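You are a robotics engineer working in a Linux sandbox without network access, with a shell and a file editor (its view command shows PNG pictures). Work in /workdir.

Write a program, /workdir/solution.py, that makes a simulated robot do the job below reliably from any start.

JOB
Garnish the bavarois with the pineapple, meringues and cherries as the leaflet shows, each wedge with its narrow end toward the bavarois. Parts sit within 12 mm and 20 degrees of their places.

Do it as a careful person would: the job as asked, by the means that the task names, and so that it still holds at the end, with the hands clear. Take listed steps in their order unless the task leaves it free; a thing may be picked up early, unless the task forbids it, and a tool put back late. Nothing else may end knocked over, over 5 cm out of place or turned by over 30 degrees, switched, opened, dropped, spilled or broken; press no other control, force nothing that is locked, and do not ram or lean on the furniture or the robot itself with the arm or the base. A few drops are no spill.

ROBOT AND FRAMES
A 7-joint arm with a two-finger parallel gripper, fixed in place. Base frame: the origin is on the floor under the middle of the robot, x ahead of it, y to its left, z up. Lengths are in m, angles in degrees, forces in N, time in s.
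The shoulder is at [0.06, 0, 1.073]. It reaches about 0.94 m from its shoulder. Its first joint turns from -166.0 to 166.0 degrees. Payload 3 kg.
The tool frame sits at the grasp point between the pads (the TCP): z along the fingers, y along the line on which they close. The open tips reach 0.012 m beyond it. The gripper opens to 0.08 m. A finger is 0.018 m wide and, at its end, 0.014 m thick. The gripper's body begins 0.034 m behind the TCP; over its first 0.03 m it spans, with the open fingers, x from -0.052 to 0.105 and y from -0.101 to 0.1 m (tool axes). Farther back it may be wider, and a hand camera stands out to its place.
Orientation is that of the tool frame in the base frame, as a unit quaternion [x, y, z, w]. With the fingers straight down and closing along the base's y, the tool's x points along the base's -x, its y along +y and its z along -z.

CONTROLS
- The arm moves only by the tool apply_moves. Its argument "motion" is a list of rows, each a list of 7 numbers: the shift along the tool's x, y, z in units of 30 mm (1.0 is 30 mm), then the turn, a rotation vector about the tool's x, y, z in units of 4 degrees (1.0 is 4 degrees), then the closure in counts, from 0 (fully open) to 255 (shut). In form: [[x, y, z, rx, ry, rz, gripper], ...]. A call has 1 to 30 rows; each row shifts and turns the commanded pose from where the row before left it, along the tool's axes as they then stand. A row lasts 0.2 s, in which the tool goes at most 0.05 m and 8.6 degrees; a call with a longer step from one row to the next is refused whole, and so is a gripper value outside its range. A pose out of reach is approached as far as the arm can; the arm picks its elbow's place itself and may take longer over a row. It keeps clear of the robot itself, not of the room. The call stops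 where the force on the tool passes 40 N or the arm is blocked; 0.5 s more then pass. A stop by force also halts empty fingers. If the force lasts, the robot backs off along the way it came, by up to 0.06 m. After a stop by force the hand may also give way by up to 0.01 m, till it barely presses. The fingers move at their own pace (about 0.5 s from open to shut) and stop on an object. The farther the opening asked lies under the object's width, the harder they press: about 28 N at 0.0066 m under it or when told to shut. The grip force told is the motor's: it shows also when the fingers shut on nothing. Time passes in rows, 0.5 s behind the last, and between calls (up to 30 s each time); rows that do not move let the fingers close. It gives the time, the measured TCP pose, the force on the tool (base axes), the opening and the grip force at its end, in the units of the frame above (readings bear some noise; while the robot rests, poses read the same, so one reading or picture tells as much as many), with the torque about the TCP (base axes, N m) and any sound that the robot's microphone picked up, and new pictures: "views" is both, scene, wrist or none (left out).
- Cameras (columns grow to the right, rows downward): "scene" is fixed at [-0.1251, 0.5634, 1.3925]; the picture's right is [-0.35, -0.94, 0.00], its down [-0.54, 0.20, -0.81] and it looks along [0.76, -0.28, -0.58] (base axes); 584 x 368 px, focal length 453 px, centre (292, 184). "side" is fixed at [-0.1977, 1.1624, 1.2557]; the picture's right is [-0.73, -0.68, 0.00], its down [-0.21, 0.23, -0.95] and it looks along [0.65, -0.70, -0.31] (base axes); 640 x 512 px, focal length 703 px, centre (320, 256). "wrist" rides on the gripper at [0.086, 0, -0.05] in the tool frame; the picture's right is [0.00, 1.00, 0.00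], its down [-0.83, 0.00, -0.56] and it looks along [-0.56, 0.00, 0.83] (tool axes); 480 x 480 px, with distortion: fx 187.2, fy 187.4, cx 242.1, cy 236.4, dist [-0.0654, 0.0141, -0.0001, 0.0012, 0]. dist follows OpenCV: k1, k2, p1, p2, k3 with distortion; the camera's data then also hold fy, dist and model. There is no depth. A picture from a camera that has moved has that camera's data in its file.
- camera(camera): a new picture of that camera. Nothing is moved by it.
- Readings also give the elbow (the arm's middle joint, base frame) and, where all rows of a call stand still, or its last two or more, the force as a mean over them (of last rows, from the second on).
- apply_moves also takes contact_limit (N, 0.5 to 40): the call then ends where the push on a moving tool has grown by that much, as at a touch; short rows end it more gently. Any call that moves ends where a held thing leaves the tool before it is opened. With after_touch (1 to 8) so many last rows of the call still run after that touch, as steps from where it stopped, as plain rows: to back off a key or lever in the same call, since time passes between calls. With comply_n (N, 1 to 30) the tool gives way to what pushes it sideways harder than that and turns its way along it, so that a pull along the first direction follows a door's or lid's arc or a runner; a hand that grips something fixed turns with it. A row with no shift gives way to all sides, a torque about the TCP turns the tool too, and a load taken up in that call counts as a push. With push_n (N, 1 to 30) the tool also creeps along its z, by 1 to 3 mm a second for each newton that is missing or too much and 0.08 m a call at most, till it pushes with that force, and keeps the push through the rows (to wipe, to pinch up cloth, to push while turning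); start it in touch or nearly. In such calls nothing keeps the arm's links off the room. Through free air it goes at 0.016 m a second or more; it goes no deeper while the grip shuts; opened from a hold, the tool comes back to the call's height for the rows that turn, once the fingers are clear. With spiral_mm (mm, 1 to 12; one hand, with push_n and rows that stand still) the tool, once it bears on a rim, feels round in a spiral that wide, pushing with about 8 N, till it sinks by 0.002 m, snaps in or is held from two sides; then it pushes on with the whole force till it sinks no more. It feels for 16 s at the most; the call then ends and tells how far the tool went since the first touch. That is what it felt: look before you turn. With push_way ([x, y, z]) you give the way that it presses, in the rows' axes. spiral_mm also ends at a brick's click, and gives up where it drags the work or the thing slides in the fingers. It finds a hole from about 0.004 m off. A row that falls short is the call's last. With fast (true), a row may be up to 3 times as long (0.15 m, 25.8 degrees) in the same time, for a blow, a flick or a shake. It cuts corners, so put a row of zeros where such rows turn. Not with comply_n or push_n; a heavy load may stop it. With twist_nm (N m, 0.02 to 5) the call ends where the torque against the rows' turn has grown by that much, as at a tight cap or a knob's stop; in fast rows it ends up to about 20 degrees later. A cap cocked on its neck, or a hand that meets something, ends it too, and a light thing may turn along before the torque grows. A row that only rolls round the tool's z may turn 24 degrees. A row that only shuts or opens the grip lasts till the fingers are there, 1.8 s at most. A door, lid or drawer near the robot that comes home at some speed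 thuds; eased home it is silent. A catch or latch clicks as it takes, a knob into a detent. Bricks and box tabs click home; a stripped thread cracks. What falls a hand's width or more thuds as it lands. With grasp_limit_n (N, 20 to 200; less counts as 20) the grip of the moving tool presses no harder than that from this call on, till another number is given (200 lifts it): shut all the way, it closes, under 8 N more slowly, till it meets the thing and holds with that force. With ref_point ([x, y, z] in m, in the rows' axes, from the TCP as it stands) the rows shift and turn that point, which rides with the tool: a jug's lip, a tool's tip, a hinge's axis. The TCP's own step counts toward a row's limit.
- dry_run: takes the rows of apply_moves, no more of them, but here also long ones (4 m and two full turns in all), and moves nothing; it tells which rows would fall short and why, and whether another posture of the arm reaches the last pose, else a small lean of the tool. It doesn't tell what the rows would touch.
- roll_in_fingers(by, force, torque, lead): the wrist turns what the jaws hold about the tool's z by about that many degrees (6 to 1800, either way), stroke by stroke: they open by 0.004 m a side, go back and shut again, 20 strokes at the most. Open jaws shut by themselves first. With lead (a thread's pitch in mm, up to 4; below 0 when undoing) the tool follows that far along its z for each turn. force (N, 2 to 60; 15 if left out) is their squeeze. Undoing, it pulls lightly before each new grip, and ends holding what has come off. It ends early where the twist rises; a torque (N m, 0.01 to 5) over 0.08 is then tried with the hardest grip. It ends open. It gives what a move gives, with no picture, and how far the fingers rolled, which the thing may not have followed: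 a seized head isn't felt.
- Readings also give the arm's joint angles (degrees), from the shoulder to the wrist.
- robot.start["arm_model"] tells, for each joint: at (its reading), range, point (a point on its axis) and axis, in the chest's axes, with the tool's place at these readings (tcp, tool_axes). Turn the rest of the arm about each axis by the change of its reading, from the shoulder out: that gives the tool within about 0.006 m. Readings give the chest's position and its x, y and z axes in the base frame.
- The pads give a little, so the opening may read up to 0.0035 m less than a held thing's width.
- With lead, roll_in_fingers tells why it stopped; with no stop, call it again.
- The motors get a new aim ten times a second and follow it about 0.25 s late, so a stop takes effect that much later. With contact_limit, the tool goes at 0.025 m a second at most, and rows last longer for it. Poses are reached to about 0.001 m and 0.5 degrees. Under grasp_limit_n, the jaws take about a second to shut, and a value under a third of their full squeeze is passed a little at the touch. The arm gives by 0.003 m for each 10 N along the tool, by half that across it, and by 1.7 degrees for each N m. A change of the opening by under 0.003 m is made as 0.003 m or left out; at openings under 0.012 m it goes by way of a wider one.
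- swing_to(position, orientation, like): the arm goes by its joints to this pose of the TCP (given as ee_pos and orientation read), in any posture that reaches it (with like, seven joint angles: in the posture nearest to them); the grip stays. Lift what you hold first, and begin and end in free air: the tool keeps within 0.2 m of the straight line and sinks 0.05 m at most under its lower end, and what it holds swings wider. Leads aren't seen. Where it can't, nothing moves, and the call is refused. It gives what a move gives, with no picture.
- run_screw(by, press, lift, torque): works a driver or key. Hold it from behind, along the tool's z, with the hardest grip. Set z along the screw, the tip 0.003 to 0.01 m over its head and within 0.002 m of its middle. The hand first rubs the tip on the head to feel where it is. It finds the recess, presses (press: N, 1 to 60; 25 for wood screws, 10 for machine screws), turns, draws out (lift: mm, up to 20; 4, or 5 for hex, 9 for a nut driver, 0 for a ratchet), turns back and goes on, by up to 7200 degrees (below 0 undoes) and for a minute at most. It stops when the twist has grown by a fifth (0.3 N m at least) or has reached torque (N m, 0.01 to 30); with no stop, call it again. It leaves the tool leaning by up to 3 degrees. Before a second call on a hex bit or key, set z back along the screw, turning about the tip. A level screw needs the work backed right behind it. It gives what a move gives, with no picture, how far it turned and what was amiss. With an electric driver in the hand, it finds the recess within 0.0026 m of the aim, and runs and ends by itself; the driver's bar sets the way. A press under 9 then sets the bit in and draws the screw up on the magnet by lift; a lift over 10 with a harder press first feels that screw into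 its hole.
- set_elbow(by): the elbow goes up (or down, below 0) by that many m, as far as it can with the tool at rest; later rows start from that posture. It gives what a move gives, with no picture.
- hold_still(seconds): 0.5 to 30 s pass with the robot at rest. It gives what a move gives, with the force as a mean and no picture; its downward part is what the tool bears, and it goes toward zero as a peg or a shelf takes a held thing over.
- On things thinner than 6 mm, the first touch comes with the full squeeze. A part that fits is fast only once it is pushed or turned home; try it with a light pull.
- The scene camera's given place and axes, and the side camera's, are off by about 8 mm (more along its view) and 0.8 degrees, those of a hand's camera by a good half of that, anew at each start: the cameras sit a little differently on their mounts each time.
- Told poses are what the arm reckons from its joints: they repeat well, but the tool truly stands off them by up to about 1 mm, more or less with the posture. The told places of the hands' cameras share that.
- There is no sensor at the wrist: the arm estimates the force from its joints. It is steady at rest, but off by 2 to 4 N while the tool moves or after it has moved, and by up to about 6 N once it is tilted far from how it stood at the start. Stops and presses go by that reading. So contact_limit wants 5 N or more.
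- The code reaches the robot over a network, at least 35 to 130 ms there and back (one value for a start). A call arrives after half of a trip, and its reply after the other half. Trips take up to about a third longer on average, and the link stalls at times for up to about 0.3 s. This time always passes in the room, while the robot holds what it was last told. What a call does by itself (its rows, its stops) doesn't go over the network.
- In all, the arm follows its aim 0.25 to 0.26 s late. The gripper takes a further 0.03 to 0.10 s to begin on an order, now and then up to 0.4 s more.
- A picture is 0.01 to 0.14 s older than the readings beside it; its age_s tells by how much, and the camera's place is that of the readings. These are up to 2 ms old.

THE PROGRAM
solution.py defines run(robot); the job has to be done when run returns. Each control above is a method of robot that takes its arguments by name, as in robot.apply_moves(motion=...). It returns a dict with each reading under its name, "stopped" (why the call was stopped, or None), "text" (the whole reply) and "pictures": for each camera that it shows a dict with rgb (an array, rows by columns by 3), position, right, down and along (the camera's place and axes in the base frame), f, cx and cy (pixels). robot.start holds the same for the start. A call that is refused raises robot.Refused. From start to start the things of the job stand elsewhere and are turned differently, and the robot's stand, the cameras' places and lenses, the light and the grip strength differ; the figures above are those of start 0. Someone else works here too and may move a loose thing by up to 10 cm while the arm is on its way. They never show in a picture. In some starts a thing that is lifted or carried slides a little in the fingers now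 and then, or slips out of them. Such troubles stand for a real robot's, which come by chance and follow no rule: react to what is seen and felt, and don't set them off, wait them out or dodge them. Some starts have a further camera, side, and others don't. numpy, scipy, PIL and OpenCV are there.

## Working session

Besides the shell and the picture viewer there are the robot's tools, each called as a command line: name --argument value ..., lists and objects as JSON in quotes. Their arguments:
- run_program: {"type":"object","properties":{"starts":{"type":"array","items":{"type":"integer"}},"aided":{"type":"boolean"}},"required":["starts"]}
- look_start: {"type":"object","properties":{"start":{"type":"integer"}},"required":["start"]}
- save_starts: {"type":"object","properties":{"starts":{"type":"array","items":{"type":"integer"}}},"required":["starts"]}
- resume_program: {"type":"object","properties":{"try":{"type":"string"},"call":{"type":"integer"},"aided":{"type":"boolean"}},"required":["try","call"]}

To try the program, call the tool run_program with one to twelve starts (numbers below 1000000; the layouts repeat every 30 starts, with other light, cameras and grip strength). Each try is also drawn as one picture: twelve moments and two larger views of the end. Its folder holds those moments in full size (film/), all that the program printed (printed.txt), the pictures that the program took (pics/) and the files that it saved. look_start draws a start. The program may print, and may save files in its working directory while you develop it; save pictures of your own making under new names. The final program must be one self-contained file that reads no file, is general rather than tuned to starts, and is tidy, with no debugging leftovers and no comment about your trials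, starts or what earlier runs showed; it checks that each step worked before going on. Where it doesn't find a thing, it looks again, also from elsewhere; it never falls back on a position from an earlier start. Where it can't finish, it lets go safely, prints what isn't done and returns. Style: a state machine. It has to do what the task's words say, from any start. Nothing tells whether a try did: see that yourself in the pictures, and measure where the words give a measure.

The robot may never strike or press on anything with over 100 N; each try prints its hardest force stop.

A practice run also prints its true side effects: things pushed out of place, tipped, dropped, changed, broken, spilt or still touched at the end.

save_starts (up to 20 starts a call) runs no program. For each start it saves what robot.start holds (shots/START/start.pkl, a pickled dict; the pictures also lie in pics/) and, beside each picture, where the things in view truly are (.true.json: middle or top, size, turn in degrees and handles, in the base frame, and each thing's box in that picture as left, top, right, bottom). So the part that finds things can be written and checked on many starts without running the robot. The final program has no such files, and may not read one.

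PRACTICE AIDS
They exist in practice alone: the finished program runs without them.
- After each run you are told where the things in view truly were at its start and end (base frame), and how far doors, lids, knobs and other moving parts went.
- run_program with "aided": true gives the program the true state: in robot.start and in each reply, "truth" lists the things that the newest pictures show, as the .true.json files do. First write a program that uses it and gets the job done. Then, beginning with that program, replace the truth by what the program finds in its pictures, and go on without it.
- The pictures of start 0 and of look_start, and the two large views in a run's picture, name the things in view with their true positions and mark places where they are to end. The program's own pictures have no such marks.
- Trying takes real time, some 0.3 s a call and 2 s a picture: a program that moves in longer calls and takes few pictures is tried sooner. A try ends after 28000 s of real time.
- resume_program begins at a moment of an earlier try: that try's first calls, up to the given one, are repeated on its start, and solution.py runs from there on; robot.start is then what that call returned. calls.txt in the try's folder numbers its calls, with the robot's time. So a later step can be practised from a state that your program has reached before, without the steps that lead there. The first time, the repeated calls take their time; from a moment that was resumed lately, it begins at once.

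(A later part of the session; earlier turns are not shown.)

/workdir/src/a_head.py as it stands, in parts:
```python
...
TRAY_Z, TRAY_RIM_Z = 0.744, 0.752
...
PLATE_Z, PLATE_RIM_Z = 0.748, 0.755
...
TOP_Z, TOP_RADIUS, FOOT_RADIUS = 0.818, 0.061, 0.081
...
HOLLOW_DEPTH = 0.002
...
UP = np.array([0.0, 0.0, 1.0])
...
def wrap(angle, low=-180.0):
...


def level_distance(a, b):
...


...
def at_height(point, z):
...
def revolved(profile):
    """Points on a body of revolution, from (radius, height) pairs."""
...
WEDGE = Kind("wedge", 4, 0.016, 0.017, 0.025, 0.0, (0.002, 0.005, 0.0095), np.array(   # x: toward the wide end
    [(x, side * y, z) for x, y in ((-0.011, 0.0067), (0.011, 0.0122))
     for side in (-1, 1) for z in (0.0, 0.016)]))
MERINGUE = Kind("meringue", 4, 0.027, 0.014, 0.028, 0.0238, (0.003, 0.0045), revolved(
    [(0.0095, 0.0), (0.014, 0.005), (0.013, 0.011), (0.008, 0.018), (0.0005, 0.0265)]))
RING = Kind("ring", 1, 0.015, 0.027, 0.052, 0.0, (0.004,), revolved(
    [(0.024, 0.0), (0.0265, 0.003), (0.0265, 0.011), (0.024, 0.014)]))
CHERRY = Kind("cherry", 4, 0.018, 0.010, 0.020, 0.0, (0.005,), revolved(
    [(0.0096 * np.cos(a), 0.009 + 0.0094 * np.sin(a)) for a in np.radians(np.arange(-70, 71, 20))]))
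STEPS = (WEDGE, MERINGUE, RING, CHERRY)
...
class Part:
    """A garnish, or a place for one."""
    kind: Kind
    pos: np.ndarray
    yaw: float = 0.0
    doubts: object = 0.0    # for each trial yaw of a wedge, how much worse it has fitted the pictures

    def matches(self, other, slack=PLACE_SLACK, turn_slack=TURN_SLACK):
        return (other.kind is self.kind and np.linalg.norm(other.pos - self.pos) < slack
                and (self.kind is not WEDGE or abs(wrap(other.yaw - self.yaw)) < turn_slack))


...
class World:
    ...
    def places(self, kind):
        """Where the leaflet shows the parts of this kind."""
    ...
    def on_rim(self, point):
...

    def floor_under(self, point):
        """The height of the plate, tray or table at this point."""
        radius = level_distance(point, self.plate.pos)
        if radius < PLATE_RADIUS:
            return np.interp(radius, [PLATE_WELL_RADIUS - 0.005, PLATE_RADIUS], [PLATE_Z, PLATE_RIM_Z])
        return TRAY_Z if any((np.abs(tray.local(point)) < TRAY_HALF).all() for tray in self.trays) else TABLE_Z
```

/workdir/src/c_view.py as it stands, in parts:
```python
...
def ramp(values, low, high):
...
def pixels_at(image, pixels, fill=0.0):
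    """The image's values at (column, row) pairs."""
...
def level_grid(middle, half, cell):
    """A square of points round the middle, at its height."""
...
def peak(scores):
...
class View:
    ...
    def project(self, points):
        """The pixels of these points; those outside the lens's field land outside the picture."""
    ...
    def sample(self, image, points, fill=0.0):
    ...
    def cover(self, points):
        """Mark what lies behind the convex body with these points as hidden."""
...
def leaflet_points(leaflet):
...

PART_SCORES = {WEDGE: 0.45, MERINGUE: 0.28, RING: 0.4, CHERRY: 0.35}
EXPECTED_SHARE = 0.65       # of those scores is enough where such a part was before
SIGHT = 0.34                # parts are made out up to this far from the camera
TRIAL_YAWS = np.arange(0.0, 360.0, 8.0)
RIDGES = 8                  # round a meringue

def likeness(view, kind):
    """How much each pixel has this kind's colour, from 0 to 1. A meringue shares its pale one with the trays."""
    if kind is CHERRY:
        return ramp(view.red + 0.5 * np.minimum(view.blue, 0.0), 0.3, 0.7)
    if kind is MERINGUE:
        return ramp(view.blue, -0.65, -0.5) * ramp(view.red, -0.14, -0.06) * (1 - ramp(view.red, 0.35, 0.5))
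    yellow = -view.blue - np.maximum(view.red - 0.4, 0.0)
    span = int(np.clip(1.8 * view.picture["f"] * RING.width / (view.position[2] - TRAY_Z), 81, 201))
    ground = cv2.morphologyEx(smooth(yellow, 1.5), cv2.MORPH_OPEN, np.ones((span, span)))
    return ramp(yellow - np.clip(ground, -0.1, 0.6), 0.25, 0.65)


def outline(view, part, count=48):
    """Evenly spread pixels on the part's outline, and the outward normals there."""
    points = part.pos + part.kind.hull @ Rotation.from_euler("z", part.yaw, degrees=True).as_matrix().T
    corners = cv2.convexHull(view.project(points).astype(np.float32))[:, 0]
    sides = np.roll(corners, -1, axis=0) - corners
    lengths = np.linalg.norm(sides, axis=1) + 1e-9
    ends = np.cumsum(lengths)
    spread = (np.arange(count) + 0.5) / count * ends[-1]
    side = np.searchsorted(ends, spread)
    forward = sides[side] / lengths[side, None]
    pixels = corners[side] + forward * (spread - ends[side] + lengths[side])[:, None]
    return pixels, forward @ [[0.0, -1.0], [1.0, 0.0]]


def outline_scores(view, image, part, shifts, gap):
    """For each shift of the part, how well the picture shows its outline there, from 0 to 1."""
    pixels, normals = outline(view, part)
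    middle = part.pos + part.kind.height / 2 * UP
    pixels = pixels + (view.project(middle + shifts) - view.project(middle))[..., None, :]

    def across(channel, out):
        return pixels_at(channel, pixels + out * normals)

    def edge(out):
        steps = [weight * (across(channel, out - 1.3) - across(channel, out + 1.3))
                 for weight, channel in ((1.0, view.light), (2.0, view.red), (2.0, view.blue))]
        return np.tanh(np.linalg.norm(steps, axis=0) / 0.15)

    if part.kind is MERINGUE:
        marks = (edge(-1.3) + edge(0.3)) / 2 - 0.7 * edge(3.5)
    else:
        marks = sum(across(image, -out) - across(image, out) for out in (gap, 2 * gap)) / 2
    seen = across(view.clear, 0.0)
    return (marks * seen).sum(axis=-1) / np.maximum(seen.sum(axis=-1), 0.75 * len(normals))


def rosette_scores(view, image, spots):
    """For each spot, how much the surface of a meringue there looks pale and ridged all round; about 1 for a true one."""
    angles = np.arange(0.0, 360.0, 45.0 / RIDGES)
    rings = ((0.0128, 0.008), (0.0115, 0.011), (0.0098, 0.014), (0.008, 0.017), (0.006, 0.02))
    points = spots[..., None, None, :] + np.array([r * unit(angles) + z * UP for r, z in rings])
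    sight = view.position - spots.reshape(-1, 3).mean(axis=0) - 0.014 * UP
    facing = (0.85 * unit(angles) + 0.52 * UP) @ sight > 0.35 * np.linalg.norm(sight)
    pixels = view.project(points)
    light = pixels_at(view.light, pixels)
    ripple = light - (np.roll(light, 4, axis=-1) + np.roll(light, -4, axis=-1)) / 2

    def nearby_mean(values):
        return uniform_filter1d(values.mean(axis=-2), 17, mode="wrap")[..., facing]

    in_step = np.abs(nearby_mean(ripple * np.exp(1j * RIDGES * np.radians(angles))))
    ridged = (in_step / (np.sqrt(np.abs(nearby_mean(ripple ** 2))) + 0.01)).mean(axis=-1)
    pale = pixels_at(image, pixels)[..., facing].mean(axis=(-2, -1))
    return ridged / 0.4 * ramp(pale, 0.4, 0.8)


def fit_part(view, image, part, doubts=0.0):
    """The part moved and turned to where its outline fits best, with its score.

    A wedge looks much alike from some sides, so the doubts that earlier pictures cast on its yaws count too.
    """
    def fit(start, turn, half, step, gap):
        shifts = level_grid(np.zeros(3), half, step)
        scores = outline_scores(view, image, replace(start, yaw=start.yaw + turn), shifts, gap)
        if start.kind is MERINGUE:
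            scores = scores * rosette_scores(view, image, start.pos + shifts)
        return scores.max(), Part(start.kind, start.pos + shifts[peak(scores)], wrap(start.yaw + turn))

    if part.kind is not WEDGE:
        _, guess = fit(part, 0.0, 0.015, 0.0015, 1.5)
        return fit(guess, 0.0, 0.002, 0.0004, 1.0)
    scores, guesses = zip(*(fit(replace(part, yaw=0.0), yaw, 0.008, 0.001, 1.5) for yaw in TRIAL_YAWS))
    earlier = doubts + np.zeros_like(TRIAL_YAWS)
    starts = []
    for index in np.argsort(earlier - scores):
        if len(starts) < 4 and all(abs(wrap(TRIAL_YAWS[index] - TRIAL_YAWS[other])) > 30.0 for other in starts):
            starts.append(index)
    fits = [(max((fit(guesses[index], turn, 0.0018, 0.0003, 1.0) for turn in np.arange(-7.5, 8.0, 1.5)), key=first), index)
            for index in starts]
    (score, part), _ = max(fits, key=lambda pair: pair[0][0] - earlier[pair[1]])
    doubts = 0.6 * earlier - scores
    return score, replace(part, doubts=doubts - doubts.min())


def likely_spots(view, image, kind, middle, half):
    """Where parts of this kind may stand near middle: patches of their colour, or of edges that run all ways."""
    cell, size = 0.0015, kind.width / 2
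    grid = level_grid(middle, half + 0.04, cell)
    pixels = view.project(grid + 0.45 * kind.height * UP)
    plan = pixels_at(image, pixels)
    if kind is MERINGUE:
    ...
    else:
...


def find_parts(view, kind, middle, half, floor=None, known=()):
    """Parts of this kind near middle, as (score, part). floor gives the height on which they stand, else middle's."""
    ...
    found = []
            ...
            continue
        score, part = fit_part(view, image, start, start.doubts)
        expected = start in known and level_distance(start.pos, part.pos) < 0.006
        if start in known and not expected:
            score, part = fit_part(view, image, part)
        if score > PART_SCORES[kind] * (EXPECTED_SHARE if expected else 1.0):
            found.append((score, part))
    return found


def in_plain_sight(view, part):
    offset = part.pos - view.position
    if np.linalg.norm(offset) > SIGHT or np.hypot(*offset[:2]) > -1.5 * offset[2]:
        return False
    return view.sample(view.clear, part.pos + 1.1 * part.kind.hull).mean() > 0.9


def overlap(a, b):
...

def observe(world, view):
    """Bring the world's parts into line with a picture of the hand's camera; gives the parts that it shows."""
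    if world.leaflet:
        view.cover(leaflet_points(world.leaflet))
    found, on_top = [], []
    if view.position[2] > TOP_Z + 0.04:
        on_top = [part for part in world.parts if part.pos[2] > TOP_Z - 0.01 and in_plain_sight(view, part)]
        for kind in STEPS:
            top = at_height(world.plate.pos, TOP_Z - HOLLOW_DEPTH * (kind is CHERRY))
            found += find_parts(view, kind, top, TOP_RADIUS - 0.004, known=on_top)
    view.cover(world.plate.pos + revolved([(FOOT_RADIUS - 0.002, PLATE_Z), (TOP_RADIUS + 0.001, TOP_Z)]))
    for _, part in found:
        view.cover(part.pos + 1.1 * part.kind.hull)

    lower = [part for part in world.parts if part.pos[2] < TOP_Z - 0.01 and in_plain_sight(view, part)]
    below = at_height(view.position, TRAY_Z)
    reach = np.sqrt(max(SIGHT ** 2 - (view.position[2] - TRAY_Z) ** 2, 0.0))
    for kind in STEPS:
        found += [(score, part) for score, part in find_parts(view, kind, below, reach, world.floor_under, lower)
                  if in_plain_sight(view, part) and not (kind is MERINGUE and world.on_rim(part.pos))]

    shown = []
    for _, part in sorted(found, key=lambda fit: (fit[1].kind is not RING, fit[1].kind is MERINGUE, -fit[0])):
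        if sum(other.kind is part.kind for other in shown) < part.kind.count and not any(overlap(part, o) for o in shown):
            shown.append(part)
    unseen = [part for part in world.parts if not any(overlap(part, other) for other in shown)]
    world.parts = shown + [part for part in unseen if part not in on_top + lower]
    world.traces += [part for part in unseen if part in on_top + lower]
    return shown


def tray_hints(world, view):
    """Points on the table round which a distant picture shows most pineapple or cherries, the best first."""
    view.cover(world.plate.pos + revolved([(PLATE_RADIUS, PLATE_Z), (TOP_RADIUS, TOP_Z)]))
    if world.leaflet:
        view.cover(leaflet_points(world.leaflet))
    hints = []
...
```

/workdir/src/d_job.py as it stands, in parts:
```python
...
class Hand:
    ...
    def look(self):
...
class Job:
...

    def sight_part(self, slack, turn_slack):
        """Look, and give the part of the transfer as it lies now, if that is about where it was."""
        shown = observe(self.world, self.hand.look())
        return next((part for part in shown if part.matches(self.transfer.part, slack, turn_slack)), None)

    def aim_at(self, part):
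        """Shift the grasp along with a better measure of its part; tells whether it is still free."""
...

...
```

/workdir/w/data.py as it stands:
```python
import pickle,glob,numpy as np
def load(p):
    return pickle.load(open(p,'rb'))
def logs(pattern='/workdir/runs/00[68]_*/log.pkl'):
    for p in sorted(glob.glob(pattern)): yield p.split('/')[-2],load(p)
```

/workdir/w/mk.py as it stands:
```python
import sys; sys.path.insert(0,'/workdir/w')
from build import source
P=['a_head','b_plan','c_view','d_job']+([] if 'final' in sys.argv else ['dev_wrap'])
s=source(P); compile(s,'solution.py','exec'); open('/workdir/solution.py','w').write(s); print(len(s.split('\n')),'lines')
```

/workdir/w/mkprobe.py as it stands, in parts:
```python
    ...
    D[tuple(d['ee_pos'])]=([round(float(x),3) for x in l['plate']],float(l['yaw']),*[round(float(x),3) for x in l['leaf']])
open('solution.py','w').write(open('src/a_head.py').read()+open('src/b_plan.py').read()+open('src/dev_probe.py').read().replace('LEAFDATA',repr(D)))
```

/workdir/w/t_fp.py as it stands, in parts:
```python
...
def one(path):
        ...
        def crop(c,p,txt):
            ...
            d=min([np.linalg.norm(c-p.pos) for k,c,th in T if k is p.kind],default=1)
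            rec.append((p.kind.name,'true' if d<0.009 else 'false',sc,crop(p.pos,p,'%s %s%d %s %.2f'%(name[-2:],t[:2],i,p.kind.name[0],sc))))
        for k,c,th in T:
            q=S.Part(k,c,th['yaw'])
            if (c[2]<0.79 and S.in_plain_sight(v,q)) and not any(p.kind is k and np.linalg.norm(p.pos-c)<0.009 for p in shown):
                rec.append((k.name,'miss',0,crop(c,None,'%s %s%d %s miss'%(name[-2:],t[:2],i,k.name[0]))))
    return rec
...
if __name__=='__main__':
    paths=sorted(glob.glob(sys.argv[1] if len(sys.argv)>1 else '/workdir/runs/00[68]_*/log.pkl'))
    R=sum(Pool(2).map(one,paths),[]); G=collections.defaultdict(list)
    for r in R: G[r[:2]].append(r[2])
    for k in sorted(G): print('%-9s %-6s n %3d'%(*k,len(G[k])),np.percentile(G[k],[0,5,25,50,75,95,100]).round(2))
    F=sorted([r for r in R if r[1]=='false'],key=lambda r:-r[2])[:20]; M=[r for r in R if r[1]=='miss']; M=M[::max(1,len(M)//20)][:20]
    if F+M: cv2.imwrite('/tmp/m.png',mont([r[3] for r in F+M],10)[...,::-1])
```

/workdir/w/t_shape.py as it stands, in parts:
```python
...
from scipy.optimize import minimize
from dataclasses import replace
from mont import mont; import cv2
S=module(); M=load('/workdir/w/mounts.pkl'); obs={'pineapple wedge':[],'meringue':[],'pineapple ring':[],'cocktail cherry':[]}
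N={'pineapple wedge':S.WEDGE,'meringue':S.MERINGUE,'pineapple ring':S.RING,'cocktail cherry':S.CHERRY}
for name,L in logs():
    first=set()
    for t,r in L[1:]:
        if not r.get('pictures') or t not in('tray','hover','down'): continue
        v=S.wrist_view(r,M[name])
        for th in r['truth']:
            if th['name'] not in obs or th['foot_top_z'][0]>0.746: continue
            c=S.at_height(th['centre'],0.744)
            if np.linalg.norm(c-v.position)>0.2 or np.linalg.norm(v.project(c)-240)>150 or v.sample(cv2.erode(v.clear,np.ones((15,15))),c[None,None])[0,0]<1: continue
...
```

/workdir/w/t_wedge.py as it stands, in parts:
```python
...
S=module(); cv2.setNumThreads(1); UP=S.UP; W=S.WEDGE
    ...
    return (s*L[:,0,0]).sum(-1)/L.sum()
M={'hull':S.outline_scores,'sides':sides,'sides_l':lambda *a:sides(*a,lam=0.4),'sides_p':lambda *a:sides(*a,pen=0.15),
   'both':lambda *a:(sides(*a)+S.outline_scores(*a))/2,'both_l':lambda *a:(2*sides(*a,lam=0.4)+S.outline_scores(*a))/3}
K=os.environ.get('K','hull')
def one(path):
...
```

View /tmp/m.png

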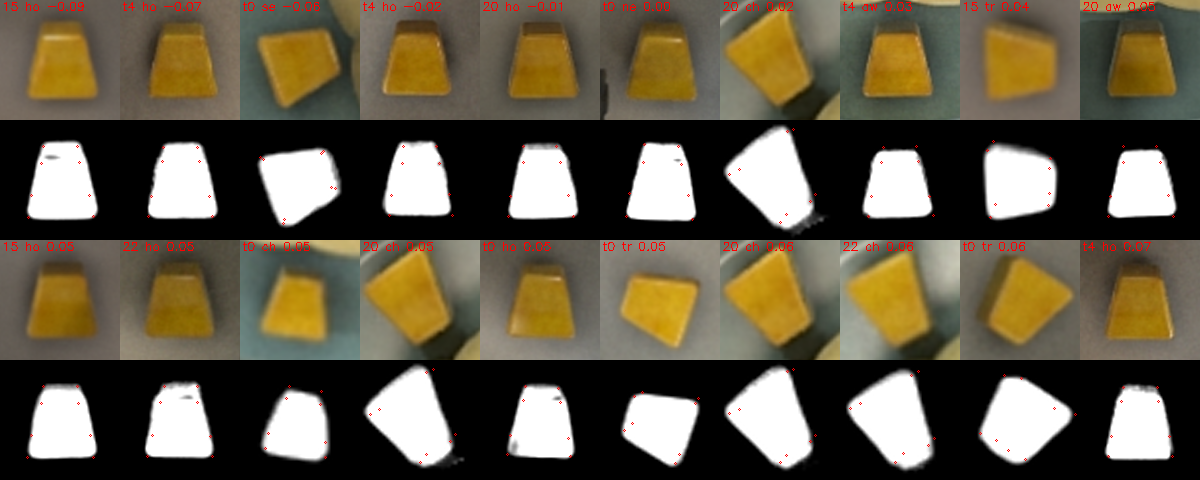

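```bash
cd /workdir && python3 - <<'EOF'
s=open('w/t_wedge.py').read()
i=s.index("M={'hull'"); j=s.index("K=os.environ")
s=s[:i]+'''from dataclasses import replace
def area(view,image,part,shifts,gap,R=0.004,foot=0.0,mw=0.3):
    h=W.hull.copy(); h[:,2]=np.maximum(h[:,2],foot)
    px,n=S.outline(view,S.Part(replace(W,hull=h),part.pos,part.yaw)); mid=part.pos+0.008*UP
    px=px+(view.project(mid+shifts)-view.project(mid))[...,None,:]
    r=R*187/np.linalg.norm(view.position-mid)*1.1
    d=sum(S.pixels_at(image,px+o*r*n) for o in np.linspace(-1,1,8))/4-1
    return 1-np.sqrt(d.var(-1)+(mw*d.mean(-1))**2)*2
M={'hull':S.outline_scores,'area':area,'area_mw':lambda *a:area(*a,mw=0.6),'area3':lambda *a:area(*a,R=0.003),
 'area2v':lambda *a:np.maximum(area(*a),area(*a,foot=0.016)-0.05),
 'area3v':lambda *a:np.max([area(*a),area(*a,foot=0.008)-0.02,area(*a,foot=0.016)-0.05],axis=0)}
'''+s[j:]
open('w/t_wedge.py','w').write(s)
EOF
K=area python3 w/t_wedge.py 015 008
```

```text
58
hull     score [0.5  0.57 0.74] margin [-0.09 -0.07 -0.06 -0.02 -0.01  0.  ] [0.01 0.1 ] err [1.5 2.7 6.5] yaw [0.  2.5 5. ]
area     score [0.26 0.32 0.75] margin [0.17 0.17 0.19 0.2  0.21 0.22] [0.23 0.4 ] err [1.1 2.1 3.4] yaw [0.  2.5 5. ]
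area_mw  score [0.23 0.26 0.71] margin [0.17 0.17 0.17 0.18 0.18 0.18] [0.18 0.36] err [1.1 2.3 3.4] yaw [0.  2.5 5. ]
area3    score [0.23 0.29 0.67] margin [0.19 0.22 0.22 0.25 0.26 0.27] [0.27 0.47] err [1.3 2.4 3.4] yaw [0.  2.5 5. ]
area2v   score [0.31 0.42 0.75] margin [0.17 0.17 0.19 0.21 0.23 0.23] [0.23 0.39] err [1.1 2.1 3.4] yaw [0.  2.5 5. ]
area3v   score [0.31 0.42 0.75] margin [0.17 0.18 0.21 0.23 0.23 0.24] [0.25 0.4 ] err [1.1 1.8 3.4] yaw [0.  2.5 5. ]
```

```bash
cd /workdir && python3 - <<'EOF'
p='src/c_view.py'; s=open(p).read()
old=s[s.index('def outline_scores'):s.index('def rosette_scores')]
s=s.replace(old,'''def outline_scores(view, image, part, shifts):
    """For each shift of the part, how well the picture shows its outline there; 1 at best."""
    pixels, normals = outline(view, part)
    middle = part.pos + part.kind.height / 2 * UP
    pixels = pixels + (view.project(middle + shifts) - view.project(middle))[..., None, :]

    def across(channel, out):
        return pixels_at(channel, pixels + out * normals)

    def edge(out):
        steps = [weight * (across(channel, out - 1.3) - across(channel, out + 1.3))
                 for weight, channel in ((1.0, view.light), (2.0, view.red), (2.0, view.blue))]
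        return np.tanh(np.linalg.norm(steps, axis=0) / 0.15)

    seen = across(view.clear, 1.0) + 1e-6
    share = np.minimum(seen.mean(axis=-1) / 0.7, 1.0)
    if part.kind is MERINGUE:
        sharpness = np.average((edge(-1.3) + edge(0.3)) / 2 - 0.7 * edge(3.5), axis=-1, weights=seen)
        return share * sharpness * rosette_scores(view, image, part.pos + shifts)
    band = 0.0044 * view.picture["f"] / np.linalg.norm(middle - view.position)
    overhang = 2 * np.mean([across(image, out) for out in np.linspace(-band, band, 8)], axis=0) - 1
    even, square = (np.average(overhang ** power, axis=-1, weights=seen) for power in (1, 2))
    return share * (1 - 2 * np.sqrt(square - 0.75 * even ** 2))      # blur gives an even overhang, which counts less


''')
old=s[s.index('def fit_part'):s.index('def likely_spots')]
s=s.replace(old,'''def fit_part(view, image, part):
    """The part moved and turned to where its outline fits best, with its score."""
    def fit(start, turn, half, step):
        shifts = level_grid(np.zeros(3), half, step)
        scores = outline_scores(view, image, replace(start, yaw=start.yaw + turn), shifts)
        return scores.max(), Part(start.kind, start.pos + shifts[peak(scores)], wrap(start.yaw + turn))

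    if part.kind is not WEDGE:
        return fit(fit(part, 0.0, 0.015, 0.0015)[1], 0.0, 0.002, 0.0004)
    rough = sorted((fit(part, turn, 0.0075, 0.00125) for turn in np.arange(0.0, 360.0, 10.0)), key=first, reverse=True)
    return max((fit(guess, turn, 0.0016, 0.0004) for _, guess in rough[:3] for turn in np.arange(-6.0, 6.1, 1.5)), key=first)


''')
s=s.replace('''        score, part = fit_part(view, image, start, start.doubts)
        expected = start in known and level_distance(start.pos, part.pos) < 0.006
        if start in known and not expected:
            score, part = fit_part(view, image, part)
''','''        score, part = fit_part(view, image, start)
        expected = any(part.matches(other, 0.008, 20.0) for other in known)
''')
s=s.replace("TRIAL_YAWS = np.arange(0.0, 360.0, 8.0)\n","")
# rosette before outline_scores
ros=s[s.index('def rosette_scores'):s.index('def fit_part')]; s=s.replace(ros,''); s=s.replace('def outline_scores',ros+'def outline_scores')
s=s.replace('''def in_plain_sight(view, part):
    offset = part.pos - view.position
    if np.linalg.norm(offset) > SIGHT or np.hypot(*offset[:2]) > -1.5 * offset[2]:
        return False
    return view.sample(view.clear, part.pos + 1.1 * part.kind.hull).mean() > 0.9
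''','''def exposure(view, part):
    """How much of the part the picture would show well, from 0 to 1."""
    offset = part.pos - view.position
    near = 1 - ramp(np.linalg.norm(offset), SIGHT - 0.03, SIGHT + 0.07)
    steep = 1 - ramp(np.hypot(*offset[:2]) / max(-offset[2], 0.001), 1.2, 2.2)
    points = part.pos + revolved([(part.kind.radius, 0.0), (0.9 * part.kind.radius, 0.6 * part.kind.height)])
    return min(near, steep, view.sample(view.clear, points).mean())
''')
s=s.replace("part.pos[2] > TOP_Z - 0.01 and in_plain_sight(view, part)]","part.pos[2] > TOP_Z - 0.01 and exposure(view, part) > 0.7]")
old=s[s.index('def observe'):s.index('def tray_hints')]
s=s.replace(old,'''def observe(world, view):
    """Bring the world's parts into line with a picture of the hand's camera; gives the parts that it shows.

    A part that should be in full view and isn't found is struck off; a half-hidden one is kept as it was.
    """
    found, due = [], []

    def scan(level, half, floor, parts):
        due.extend(part for part in parts if exposure(view, part) > FULL_VIEW)
        known = [part for part in parts if exposure(view, part) > FAIR_VIEW]
        for kind in STEPS:
            found.extend((score, part) for score, part in find_parts(view, kind, level, half, floor, known)
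                         if exposure(view, part) > FAIR_VIEW and not (kind is MERINGUE and world.on_rim(part.pos)))

    if world.leaflet:
        view.cover(leaflet_points(world.leaflet))
    on_top = [part for part in world.parts if part.pos[2] > TOP_Z - 0.01]
    if view.position[2] > TOP_Z + 0.04:
        scan(at_height(world.plate.pos, TOP_Z), TOP_RADIUS - 0.004, world.top_under, on_top)
    view.cover(world.plate.pos + revolved([(FOOT_RADIUS - 0.002, PLATE_Z), (TOP_RADIUS + 0.001, TOP_Z)]))
    for part in on_top:
        view.cover(part.pos + 1.1 * part.kind.hull)
    reach = np.sqrt(max(SIGHT ** 2 - (view.position[2] - TRAY_Z) ** 2, 0.0))
    scan(at_height(view.position, TRAY_Z), reach, world.floor_under, [part for part in world.parts if part not in on_top])

    shown = []
    for _, part in sorted(found, key=lambda fit: (fit[1].kind is not RING, fit[1].kind is MERINGUE, -fit[0])):
        if sum(other.kind is part.kind for other in shown) < part.kind.count and not any(overlap(part, o) for o in shown):
            shown.append(part)
    unseen = [part for part in world.parts if not any(overlap(part, other) for other in shown)]
    world.parts = shown + [part for part in unseen if part not in due]
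    world.traces += [part for part in unseen if part in due]
    return shown


''')
s=s.replace("RIDGES = 8 ","FAIR_VIEW, FULL_VIEW = 0.7, 0.92\nRIDGES = 8 ")
s=s.replace("PART_SCORES = {WEDGE: 0.45, MERINGUE: 0.28, RING: 0.4, CHERRY: 0.35}","PART_SCORES = {WEDGE: 0.3, MERINGUE: 0.28, RING: 0.3, CHERRY: 0.3}")
open(p,'w').write(s)
p='src/a_head.py'; s=open(p).read()
s=s.replace("    doubts: object = 0.0    # for each trial yaw of a wedge, how much worse it has fitted the pictures\n","")
s=s.replace('''    def floor_under(''','''    def top_under(self, point):
        """The height of the bavarois at this point."""
        return TOP_Z - HOLLOW_DEPTH * any(level_distance(point, hollow.pos) < 0.01 for hollow in self.places(CHERRY))

    def floor_under(''')
open(p,'w').write(s)
s=open('w/t_fp.py').read()
s=s.replace("S.in_plain_sight(v,q)","S.exposure(v,q)>S.FULL_VIEW")
s=s.replace("paths=sorted(glob.glob(sys.argv[1] if len(sys.argv)>1 else '/workdir/runs/00[68]_*/log.pkl'))","paths=sorted(sum((glob.glob(f'/workdir/runs/{p}*/log.pkl') for p in sys.argv[1].split(',')),[]))")
s=s.replace("rec.append((p.kind.name,'true' if d<0.009 else 'false',sc,crop(","th=min([x for x in T if x[0] is p.kind],key=lambda x:np.linalg.norm(x[1]-p.pos),default=[0,0,{'yaw':0}])[2]; dy=abs(S.wrap(th['yaw']-p.yaw))*(p.kind is S.WEDGE)\n            rec.append((p.kind.name,'true' if d<0.007 and dy<12 else 'false',sc,crop(")
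s=s.replace("p.kind.name[0],sc))))","p.kind.name[0],sc)),1000*d,dy))").replace("k.name[0]))))","k.name[0])),0,0))")
s=s.replace("G[r[:2]].append(r[2])","G[r[:2]].append((r[2],r[4],r[5]))").replace("np.percentile(G[k],[0,5,25,50,75,95,100]).round(2))","np.percentile(np.array(G[k])[:,0],[0,5,25,50,75,95,100]).round(2),*(('err',np.percentile(np.array(G[k])[:,1],[50,90,100]).round(1),np.percentile(np.array(G[k])[:,2],[50,90,100]).round(1)) if k[1]=='true' else ()))")
open('w/t_fp.py','w').write(s)
EOF
time X="PART_SCORES.update({WEDGE:0.1,RING:0.1,CHERRY:0.1})" python3 w/t_fp.py 015,008 tray,hover,near,check,search,away
```

```text
cherry    true   n 123 [0.14 0.58 0.78 0.89 0.92 0.94 0.95] err [1.7 3.8 5. ] [0. 0. 0.]
meringue  false  n   3 [0.28 0.28 0.3  0.31 0.31 0.32 0.32]
meringue  miss   n   3 [0. 0. 0. 0. 0. 0. 0.]
meringue  true   n  80 [0.28 0.31 0.38 0.44 0.51 0.61 0.66] err [1.3 2.7 4.3] [0. 0. 0.]
ring      false  n   1 [0.82 0.82 0.82 0.82 0.82 0.82 0.82]
ring      miss   n   1 [0. 0. 0. 0. 0. 0. 0.]
ring      true   n  42 [0.24 0.32 0.52 0.61 0.72 0.8  0.89] err [1.4 2.3 5.9] [0. 0. 0.]
wedge     false  n  40 [0.1  0.11 0.15 0.27 0.57 0.68 0.79]
wedge     true   n 142 [0.2  0.29 0.56 0.69 0.76 0.81 0.84] err [1.2 2.1 3.4] [1. 3. 5.]
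real	1m1.712s
user	1m48.403s
sys	0m3.811s
```

View /tmp/m.png

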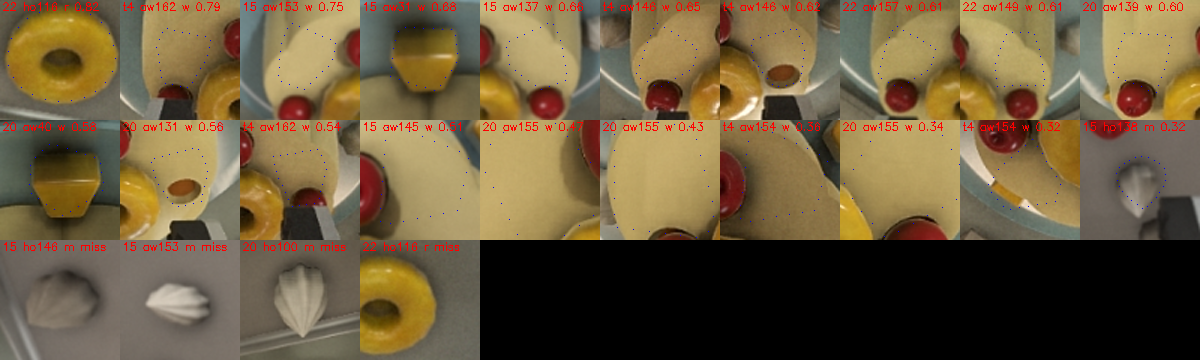

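```bash
cd /workdir && python3 - <<'EOF'
p='src/c_view.py'; s=open(p).read()
old=s[s.index("    overhang = 2 * np.mean"):s.index("def fit_part")]
s=s.replace(old,'''    profile = [across(image, out) for out in np.linspace(-band, band, 8)]
    overhang = 2 * np.mean(profile, axis=0) - 1
    even, square, contrast = (np.average(values, axis=-1, weights=seen)
                              for values in (overhang, overhang ** 2, profile[0] - profile[-1]))
    misfit = np.sqrt(square - 0.75 * even ** 2)     # blur gives an even overhang, which counts less
    return share * (1 - 2 * misfit) * ramp(contrast, 0.35, 0.75)


''')
s=s.replace("(view.position[2] - TRAY_Z), 81, 201))","(view.position[2] - TRAY_Z), 81, 141))")
open(p,'w').write(s)
EOF
time X="PART_SCORES.update({WEDGE:0.1,RING:0.1,CHERRY:0.1})" python3 w/t_fp.py 015,008 tray,hover,near,check,search,away
```

```text
cherry    true   n 121 [0.1  0.61 0.78 0.89 0.92 0.94 0.95] err [1.6 3.8 5. ] [0. 0. 0.]
meringue  false  n   3 [0.28 0.28 0.3  0.31 0.31 0.32 0.32]
meringue  miss   n   3 [0. 0. 0. 0. 0. 0. 0.]
meringue  true   n  80 [0.28 0.31 0.38 0.44 0.51 0.61 0.66] err [1.3 2.7 4.3] [0. 0. 0.]
ring      false  n   1 [0.82 0.82 0.82 0.82 0.82 0.82 0.82]
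ring      miss   n   1 [0. 0. 0. 0. 0. 0. 0.]
ring      true   n  42 [0.19 0.27 0.52 0.61 0.72 0.8  0.89] err [1.4 2.3 5.5] [0. 0. 0.]
wedge     false  n   2 [0.58 0.58 0.6  0.63 0.65 0.67 0.67]
wedge     true   n 142 [0.2  0.29 0.56 0.69 0.76 0.81 0.83] err [1.2 2.1 3.4] [1. 3. 5.]
real	1m3.694s
user	1m51.454s
sys	0m3.964s
```

View /tmp/m.png

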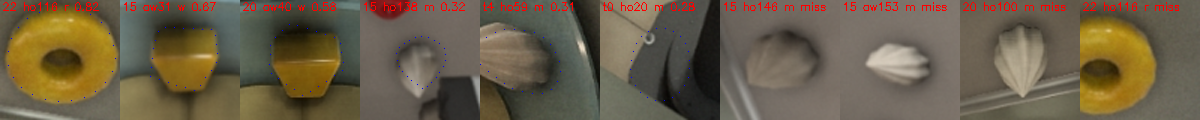

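```bash
cd /workdir && sed -i 's/(0.9 \* part.kind.radius, 0.6 \* part.kind.height)/(0.7 * part.kind.radius, 0.9 * part.kind.height)/' src/c_view.py && python3 - <<'EOF'
s=open('w/t_fp.py').read()
s=s.replace("    if F+M: cv2","    M+=sorted([r for r in R if r[1]=='true' and r[0]!='meringue'],key=lambda r:r[2])[:int(os.environ.get('LOW',0))]\n    if F+M: cv2")
open('w/t_fp.py','w').write(s)
EOF
LOW=22 X="PART_SCORES.update({WEDGE:0.1,RING:0.1,CHERRY:0.1})" python3 w/t_fp.py 015,008 tray,hover,near,check,search,away
```

```text
cherry    true   n 116 [0.1  0.64 0.81 0.9  0.92 0.94 0.95] err [1.6 3.6 5. ] [0. 0. 0.]
meringue  false  n   2 [0.28 0.28 0.29 0.3  0.31 0.31 0.32]
meringue  miss   n   3 [0. 0. 0. 0. 0. 0. 0.]
meringue  true   n  80 [0.28 0.3  0.37 0.44 0.51 0.61 0.66] err [1.3 2.6 4.3] [0. 0. 0.]
ring      false  n   1 [0.82 0.82 0.82 0.82 0.82 0.82 0.82]
ring      miss   n   1 [0. 0. 0. 0. 0. 0. 0.]
ring      true   n  42 [0.19 0.27 0.52 0.61 0.72 0.8  0.89] err [1.4 2.3 5.5] [0. 0. 0.]
wedge     false  n   4 [0.49 0.51 0.56 0.58 0.61 0.66 0.67]
wedge     true   n 147 [0.2  0.29 0.56 0.69 0.76 0.81 0.83] err [1.2 2.1 3.4] [1. 3. 5.]
```

View /tmp/m.png

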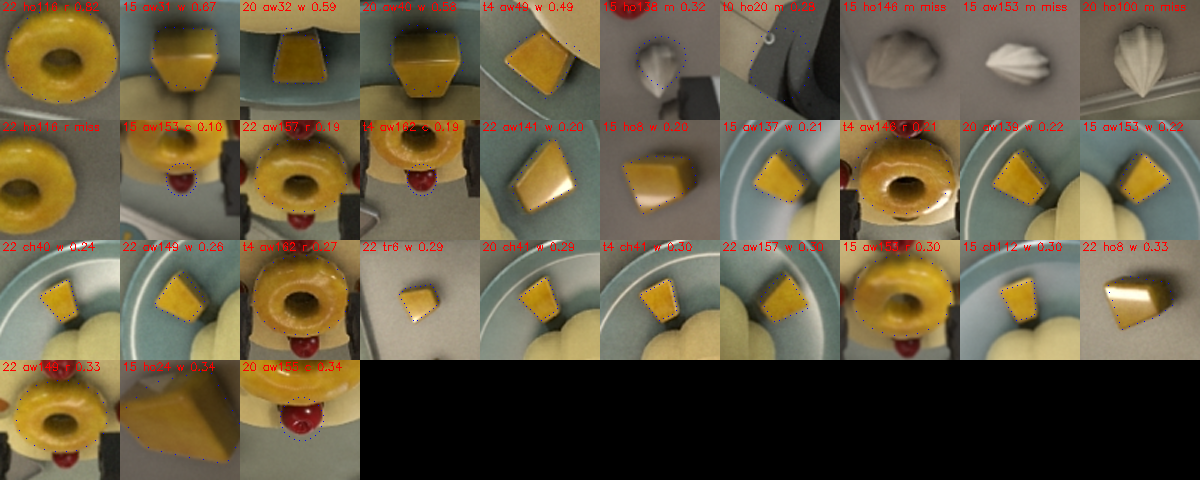

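```bash
cd /workdir && python3 - <<'EOF'
p='src/c_view.py'; s=open(p).read()
s=s.replace("PART_SCORES = {WEDGE: 0.3, MERINGUE: 0.28, RING: 0.3, CHERRY: 0.3}","PART_SCORES = {WEDGE: 0.22, MERINGUE: 0.28, RING: 0.22, CHERRY: 0.25}")
s=s.replace('''def outline(view, part, count=48):
    """Evenly spread pixels on the part's outline, and the outward normals there."""
    points = part.pos + part.kind.hull @ Rotation.from_euler("z", part.yaw, degrees=True).as_matrix().T
''','''def outline(view, part, above=0.0, count=48):
    """Evenly spread pixels on the outline of the part above this height, and the outward normals there."""
    hull = np.maximum(part.kind.hull, [-1.0, -1.0, above])
    points = part.pos + hull @ Rotation.from_euler("z", part.yaw, degrees=True).as_matrix().T
''')
s=s.replace("def outline_scores(view, image, part, shifts):","def outline_scores(view, image, part, shifts, above=0.0):").replace("    pixels, normals = outline(view, part)\n","    pixels, normals = outline(view, part, above)\n")
s=s.replace('''        scores = outline_scores(view, image, replace(start, yaw=start.yaw + turn), shifts)
''','''        turned = replace(start, yaw=start.yaw + turn)
        scores = outline_scores(view, image, turned, shifts)
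        if start.kind is WEDGE:     # seen at a flat angle, its wet sides mirror the plate
            scores = np.maximum(scores, outline_scores(view, image, turned, shifts, WEDGE.height) - 0.08)
''')
s=s.replace("return scores.max(), Part(start.kind, start.pos + shifts[peak(scores)], wrap(start.yaw + turn))","return scores.max(), replace(turned, pos=start.pos + shifts[peak(scores)])")
s=s.replace('''        expected = any(part.matches(other, 0.008, 20.0) for other in known)
        if score > PART_SCORES[kind] * (EXPECTED_SHARE if expected else 1.0):
            found.append((score, part))
''','''        if score > PART_SCORES[kind] * (EXPECTED_SHARE if expected(part, known) else 1.0):
            found.append((score, part))
''')
s=s.replace('''def find_parts(''','''def expected(part, known):
    return any(part.matches(other, 0.008, 20.0) for other in known)


def find_parts(''')
s=s.replace('''                         if exposure(view, part) > FAIR_VIEW and not (kind is MERINGUE and world.on_rim(part.pos)))''','''                         if exposure(view, part) > (FAIR_VIEW if expected(part, known) else FULL_VIEW)
                         and not (kind is MERINGUE and world.on_rim(part.pos)))''')
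s=s.replace("due.extend(part for part in parts if exposure(view, part) > FULL_VIEW)","due.extend(part for part in parts if exposure(view, part) > 0.98)")
s=s.replace("FAIR_VIEW, FULL_VIEW = 0.7, 0.92","FAIR_VIEW, GOOD_VIEW, FULL_VIEW = 0.7, 0.9, 0.98").replace("if expected(part, known) else FULL_VIEW)","if expected(part, known) else GOOD_VIEW)").replace("exposure(view, part) > 0.98)","exposure(view, part) > FULL_VIEW)")
open(p,'w').write(s)

p='src/d_job.py'; s=open(p).read()
old=s[s.index("    def sight_part("):s.index("    def aim_at(")]
s=s.replace(old,'''    def sight_part(self, slack, turn_slack):
        """Look, and give the part of the transfer as far as is known now, if that is about where it was."""
        observe(self.world, self.hand.look())
        return next((part for part in self.world.parts if part.matches(self.transfer.part, slack, turn_slack)), None)

''')
open(p,'w').write(s)
EOF
LOW=10 python3 w/t_fp.py 015,008 tray,hover,near,check,search,away; python3 w/mk.py
```

```text
cherry    true   n 106 [0.34 0.66 0.82 0.9  0.92 0.94 0.95] err [1.6 3.6 5. ] [0. 0. 0.]
meringue  false  n   1 [0.28 0.28 0.28 0.28 0.28 0.28 0.28]
meringue  miss   n   3 [0. 0. 0. 0. 0. 0. 0.]
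meringue  true   n  68 [0.28 0.3  0.37 0.45 0.52 0.6  0.66] err [1.2 2.5 4.3] [0. 0. 0.]
ring      false  n   1 [0.82 0.82 0.82 0.82 0.82 0.82 0.82]
ring      miss   n   1 [0. 0. 0. 0. 0. 0. 0.]
ring      true   n  37 [0.27 0.32 0.52 0.63 0.73 0.8  0.89] err [1.4 2.3 3.9] [0. 0. 0.]
wedge     miss   n   2 [0. 0. 0. 0. 0. 0. 0.]
wedge     true   n 114 [0.26 0.32 0.55 0.69 0.76 0.81 0.83] err [1.2 2.  3.8] [1. 3. 5.]
1279 lines
```

run_program --starts '[0]' --aided true

```text
start 0: the program ran to its end; ended at 402 s after 211 calls; force stops 0; side effects: none; picture: runs/016_start0/film.png
truly, at the start (base frame, m): pineapple ring middle [0.448, 0.523, 0.751], turned -28.0 degrees; pineapple wedge middle [0.418, 0.369, 0.752], turned -8.0 degrees; meringue middle [0.921, 0.074, 0.757], turned -35.0 degrees; cocktail cherry middle [0.853, -0.024, 0.753], turned -35.0 degrees; pineapple wedge middle [0.338, 0.411, 0.752], turned 72.0 degrees; meringue middle [0.848, 0.125, 0.757], turned -35.0 degrees; cocktail cherry middle [0.779, 0.028, 0.753], turned -35.0 degrees; pineapple wedge middle [0.451, 0.433, 0.752], turned 177.0 degrees; meringue middle [0.886, 0.023, 0.757], turned -35.0 degrees; cocktail cherry middle [0.823, -0.067, 0.753], turned -35.0 degrees; pineapple wedge middle [0.372, 0.475, 0.752], turned -88.0 degrees; meringue middle [0.812, 0.075, 0.757], turned -35.0 degrees; cocktail cherry middle [0.749, -0.016, 0.753], turned -35.0 degrees; bavarois middle [0.624, 0.249, 0.779], turned -45.0 degrees
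truly, at the end (base frame, m): pineapple ring middle [0.624, 0.25, 0.825], turned -59.0 degrees; pineapple wedge middle [0.552, 0.319, 0.756], turned 136.0 degrees; meringue middle [0.625, 0.152, 0.761], turned 54.0 degrees; cocktail cherry middle [0.624, 0.292, 0.822], turned 40.0 degrees; pineapple wedge middle [0.692, 0.18, 0.756], turned -44.0 degrees; meringue middle [0.624, 0.347, 0.761], turned -73.0 degrees; cocktail cherry middle [0.624, 0.208, 0.822], turned 28.0 degrees; pineapple wedge middle [0.691, 0.317, 0.756], turned 45.0 degrees; meringue middle [0.526, 0.249, 0.761], turned -38.0 degrees; cocktail cherry middle [0.666, 0.25, 0.822], turned -75.0 degrees; pineapple wedge middle [0.555, 0.181, 0.756], turned -134.0 degrees; meringue middle [0.72, 0.25, 0.761], turned -126.0 degrees; cocktail cherry middle [0.583, 0.25, 0.822], turned -74.0 degrees; bavarois middle [0.624, 0.249, 0.779], turned -45.0 degrees; baking tray middle [0.413, 0.456, 0.746], turned -28.0 degrees; baking tray middle [0.836, 0.03, 0.746], turned -35.0 degrees
The bavarois is garnished.
```

```bash
cd /workdir; cut -c1-150 runs/016_start0/dev.txt | grep -v 'place   >\|align   > grasp\|grasp   > carry'
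```

```text
    3    1 find_pla> measure_ 
   23    3 measure_> find_tra mount [-1.7  1.3 -5.3] [-0.12  0.15  0.14]
   39   11 find_tra> choose    n 4414
   39   19 choose  > approach wedge [0.337 0.411 0.744] -> [0.693 0.18  0.748] cost 0.36 lean 20 h 16.4 turn 18 -60
   47   19 approach> align    err [ 0.7 -0.1] y-1 n 4514
   60   26 carry   > place    open 24.2/16.7 rel [-0.6 -0.2  9. ] tilt 0
   67   31 inspect > choose   placed [-1.3 -0.3] y1 n 4514
   67   33 choose  > approach wedge [0.417 0.371 0.744] -> [0.554 0.319 0.748] cost 0.43 lean 20 h 16.4 turn -52 102
   72   33 approach> align    err [ 1.4 -0.3] y-1 n 4414
   86   40 carry   > place    open 23.2/16.3 rel [-3.6  0.2  8.4] tilt 1
   93   45 inspect > choose   placed [-2.4  0.4] y1 n 4414
   93   47 choose  > approach wedge [0.451 0.434 0.744] -> [0.693 0.319 0.748] cost 0.63 lean 15 h 15.9 turn 127 18
   97   47 approach> align    err [0.4 0.5] y0 n 4414
  110   54 carry   > place    open 24.5/15.7 rel [0.4 0.2 7.9] tilt 0
  118   59 inspect > choose   placed [-2.  -1.9] y-0 n 4414
  118   61 choose  > approach wedge [0.371 0.474 0.744] -> [0.555 0.18  0.748] cost 0.91 lean -20 h 19.4 turn 34 25
  123   61 approach> align    err [0.9 0.5] y0 n 4414
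  135   68 carry   > place    open 23.6/16.0 rel [ 2.   0.1 12.1] tilt 0
  143   73 inspect > choose   placed [0.3 1. ] y1 n 4414
  143   75 choose  > approach meringue [0.811 0.075 0.744] -> [0.722 0.25  0.748] cost 0.64 lean 15 h 16.9 turn 89 -14
  151   75 approach> align    err [ 2. -0.] n 4414
  162   82 carry   > place    open 25.7/9.1 rel [ 1.7 -0.1  3.7] tilt 2
  170   87 inspect > choose   placed [-1.9  0.4] n 4414
  170   89 choose  > approach meringue [0.885 0.023 0.744] -> [0.526 0.249 0.748] cost 0.67 lean 20 h 17.4 turn 180 149
  180   89 approach> align    err [1.4 0.9] n 4414
  192   97 carry   > place    open 25.7/5.8 rel [0.8 0.1 5. ] tilt 0
  199  102 inspect > choose   placed [ 0.1 -0.3] n 4414
  199  104 choose  > approach meringue [0.844 0.126 0.744] -> [0.624 0.151 0.748] cost 0.73 lean -20 h 17.4 turn 22 75
  208  104 approach> choose   err [-32.3 -21. ] n 4414
  208  106 choose  > approach meringue [0.818 0.109 0.744] -> [0.624 0.347 0.748] cost 0.49 lean 20 h 17.4 turn 119 59
  214  106 approach> choose   err [-14.6  -8.7] n 4414
  214  108 choose  > approach meringue [0.802 0.099 0.744] -> [0.624 0.347 0.748] cost 0.49 lean 20 h 17.4 turn 127 59
  218  108 approach> align    err [0.7 1. ] n 4414
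  228  115 carry   > place    open 26.0/10.2 rel [ 1.  -0.1  4.2] tilt 1
  236  120 inspect > choose   placed [ 0.3 -0.5] n 4414
  236  122 choose  > approach meringue [0.92  0.074 0.744] -> [0.624 0.151 0.748] cost 0.98 lean 35 h 18.0 turn 180 -104
  242  122 approach> align    err [0.5 1. ] n 4414
  259  129 carry   > place    open 25.7/5.6 rel [-0.5 -0.2  7. ] tilt 3
  268  135 inspect > choose   placed [0.9 0.5] n 4414
  268  137 choose  > approach ring [0.447 0.523 0.744] -> [0.624 0.249 0.818] cost 0.19 lean 0 h 16.0 turn 22 22
  274  137 approach> align    err [ 0.5 -0.2] n 4414
  285  144 carry   > place    open 48.0/16.4 rel [-0.2  0.   9.9] tilt 0
   ! carry 287.5 [0.6247, 0.2502, 0.835] [-0.8, -0.7, 1.8] 0.048 16.1 ["stopped in row 10: the force on the tool changed by as much as was asked; the 
  292  149 inspect > choose   placed [0.1 0.5] n 4414
  292  151 choose  > approach cherry [0.779 0.027 0.744] -> [0.624 0.207 0.816] cost 0.35 lean 0 h 17.0 turn 22 67
  300  151 approach> align    err [ 0.3 -0.2] n 4414
  311  158 carry   > place    open 17.0/15.4 rel [-0.2  0.7  7.4] tilt 0
  318  163 inspect > choose   placed [0.1 0.5] n 4414
  318  165 choose  > approach cherry [ 0.748 -0.015  0.744] -> [0.582 0.249 0.816] cost 0.37 lean 0 h 17.0 turn 44 -22
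  325  165 approach> align    err [ 1.  -1.1] n 4414
  336  172 carry   > place    open 15.8/14.5 rel [-1.6  0.   8.7] tilt 3
  344  177 inspect > choose   placed [1.1 0.6] n 4414
  344  179 choose  > approach cherry [ 0.822 -0.067  0.744] -> [0.666 0.25  0.816] cost 0.39 lean 0 h 17.0 turn 44 -22
  350  179 approach> align    err [1.2 0.1] n 4414
  360  186 carry   > place    open 16.1/16.5 rel [1.3 0.6 8.4] tilt 1
  368  191 inspect > choose   placed [0.1 0.5] n 4404
  368  193 choose  > search   
  370  193 search  > choose    n 4414
  370  195 choose  > approach cherry [ 0.852 -0.023  0.744] -> [0.624 0.291 0.816] cost 0.54 lean -15 h 18.9 turn 15 60
  376  195 approach> align    err [ 0.4 -0.4] n 4414
  387  202 carry   > place    open 16.1/16.7 rel [ 0.5  0.3 10.1] tilt 1
  394  207 inspect > choose   placed [0.2 0.5] n 4404
  394  209 choose  > search   
  398  209 search  > choose    n 4414
  398  211 choose  > finish   
  402  211 finish  > done     
```

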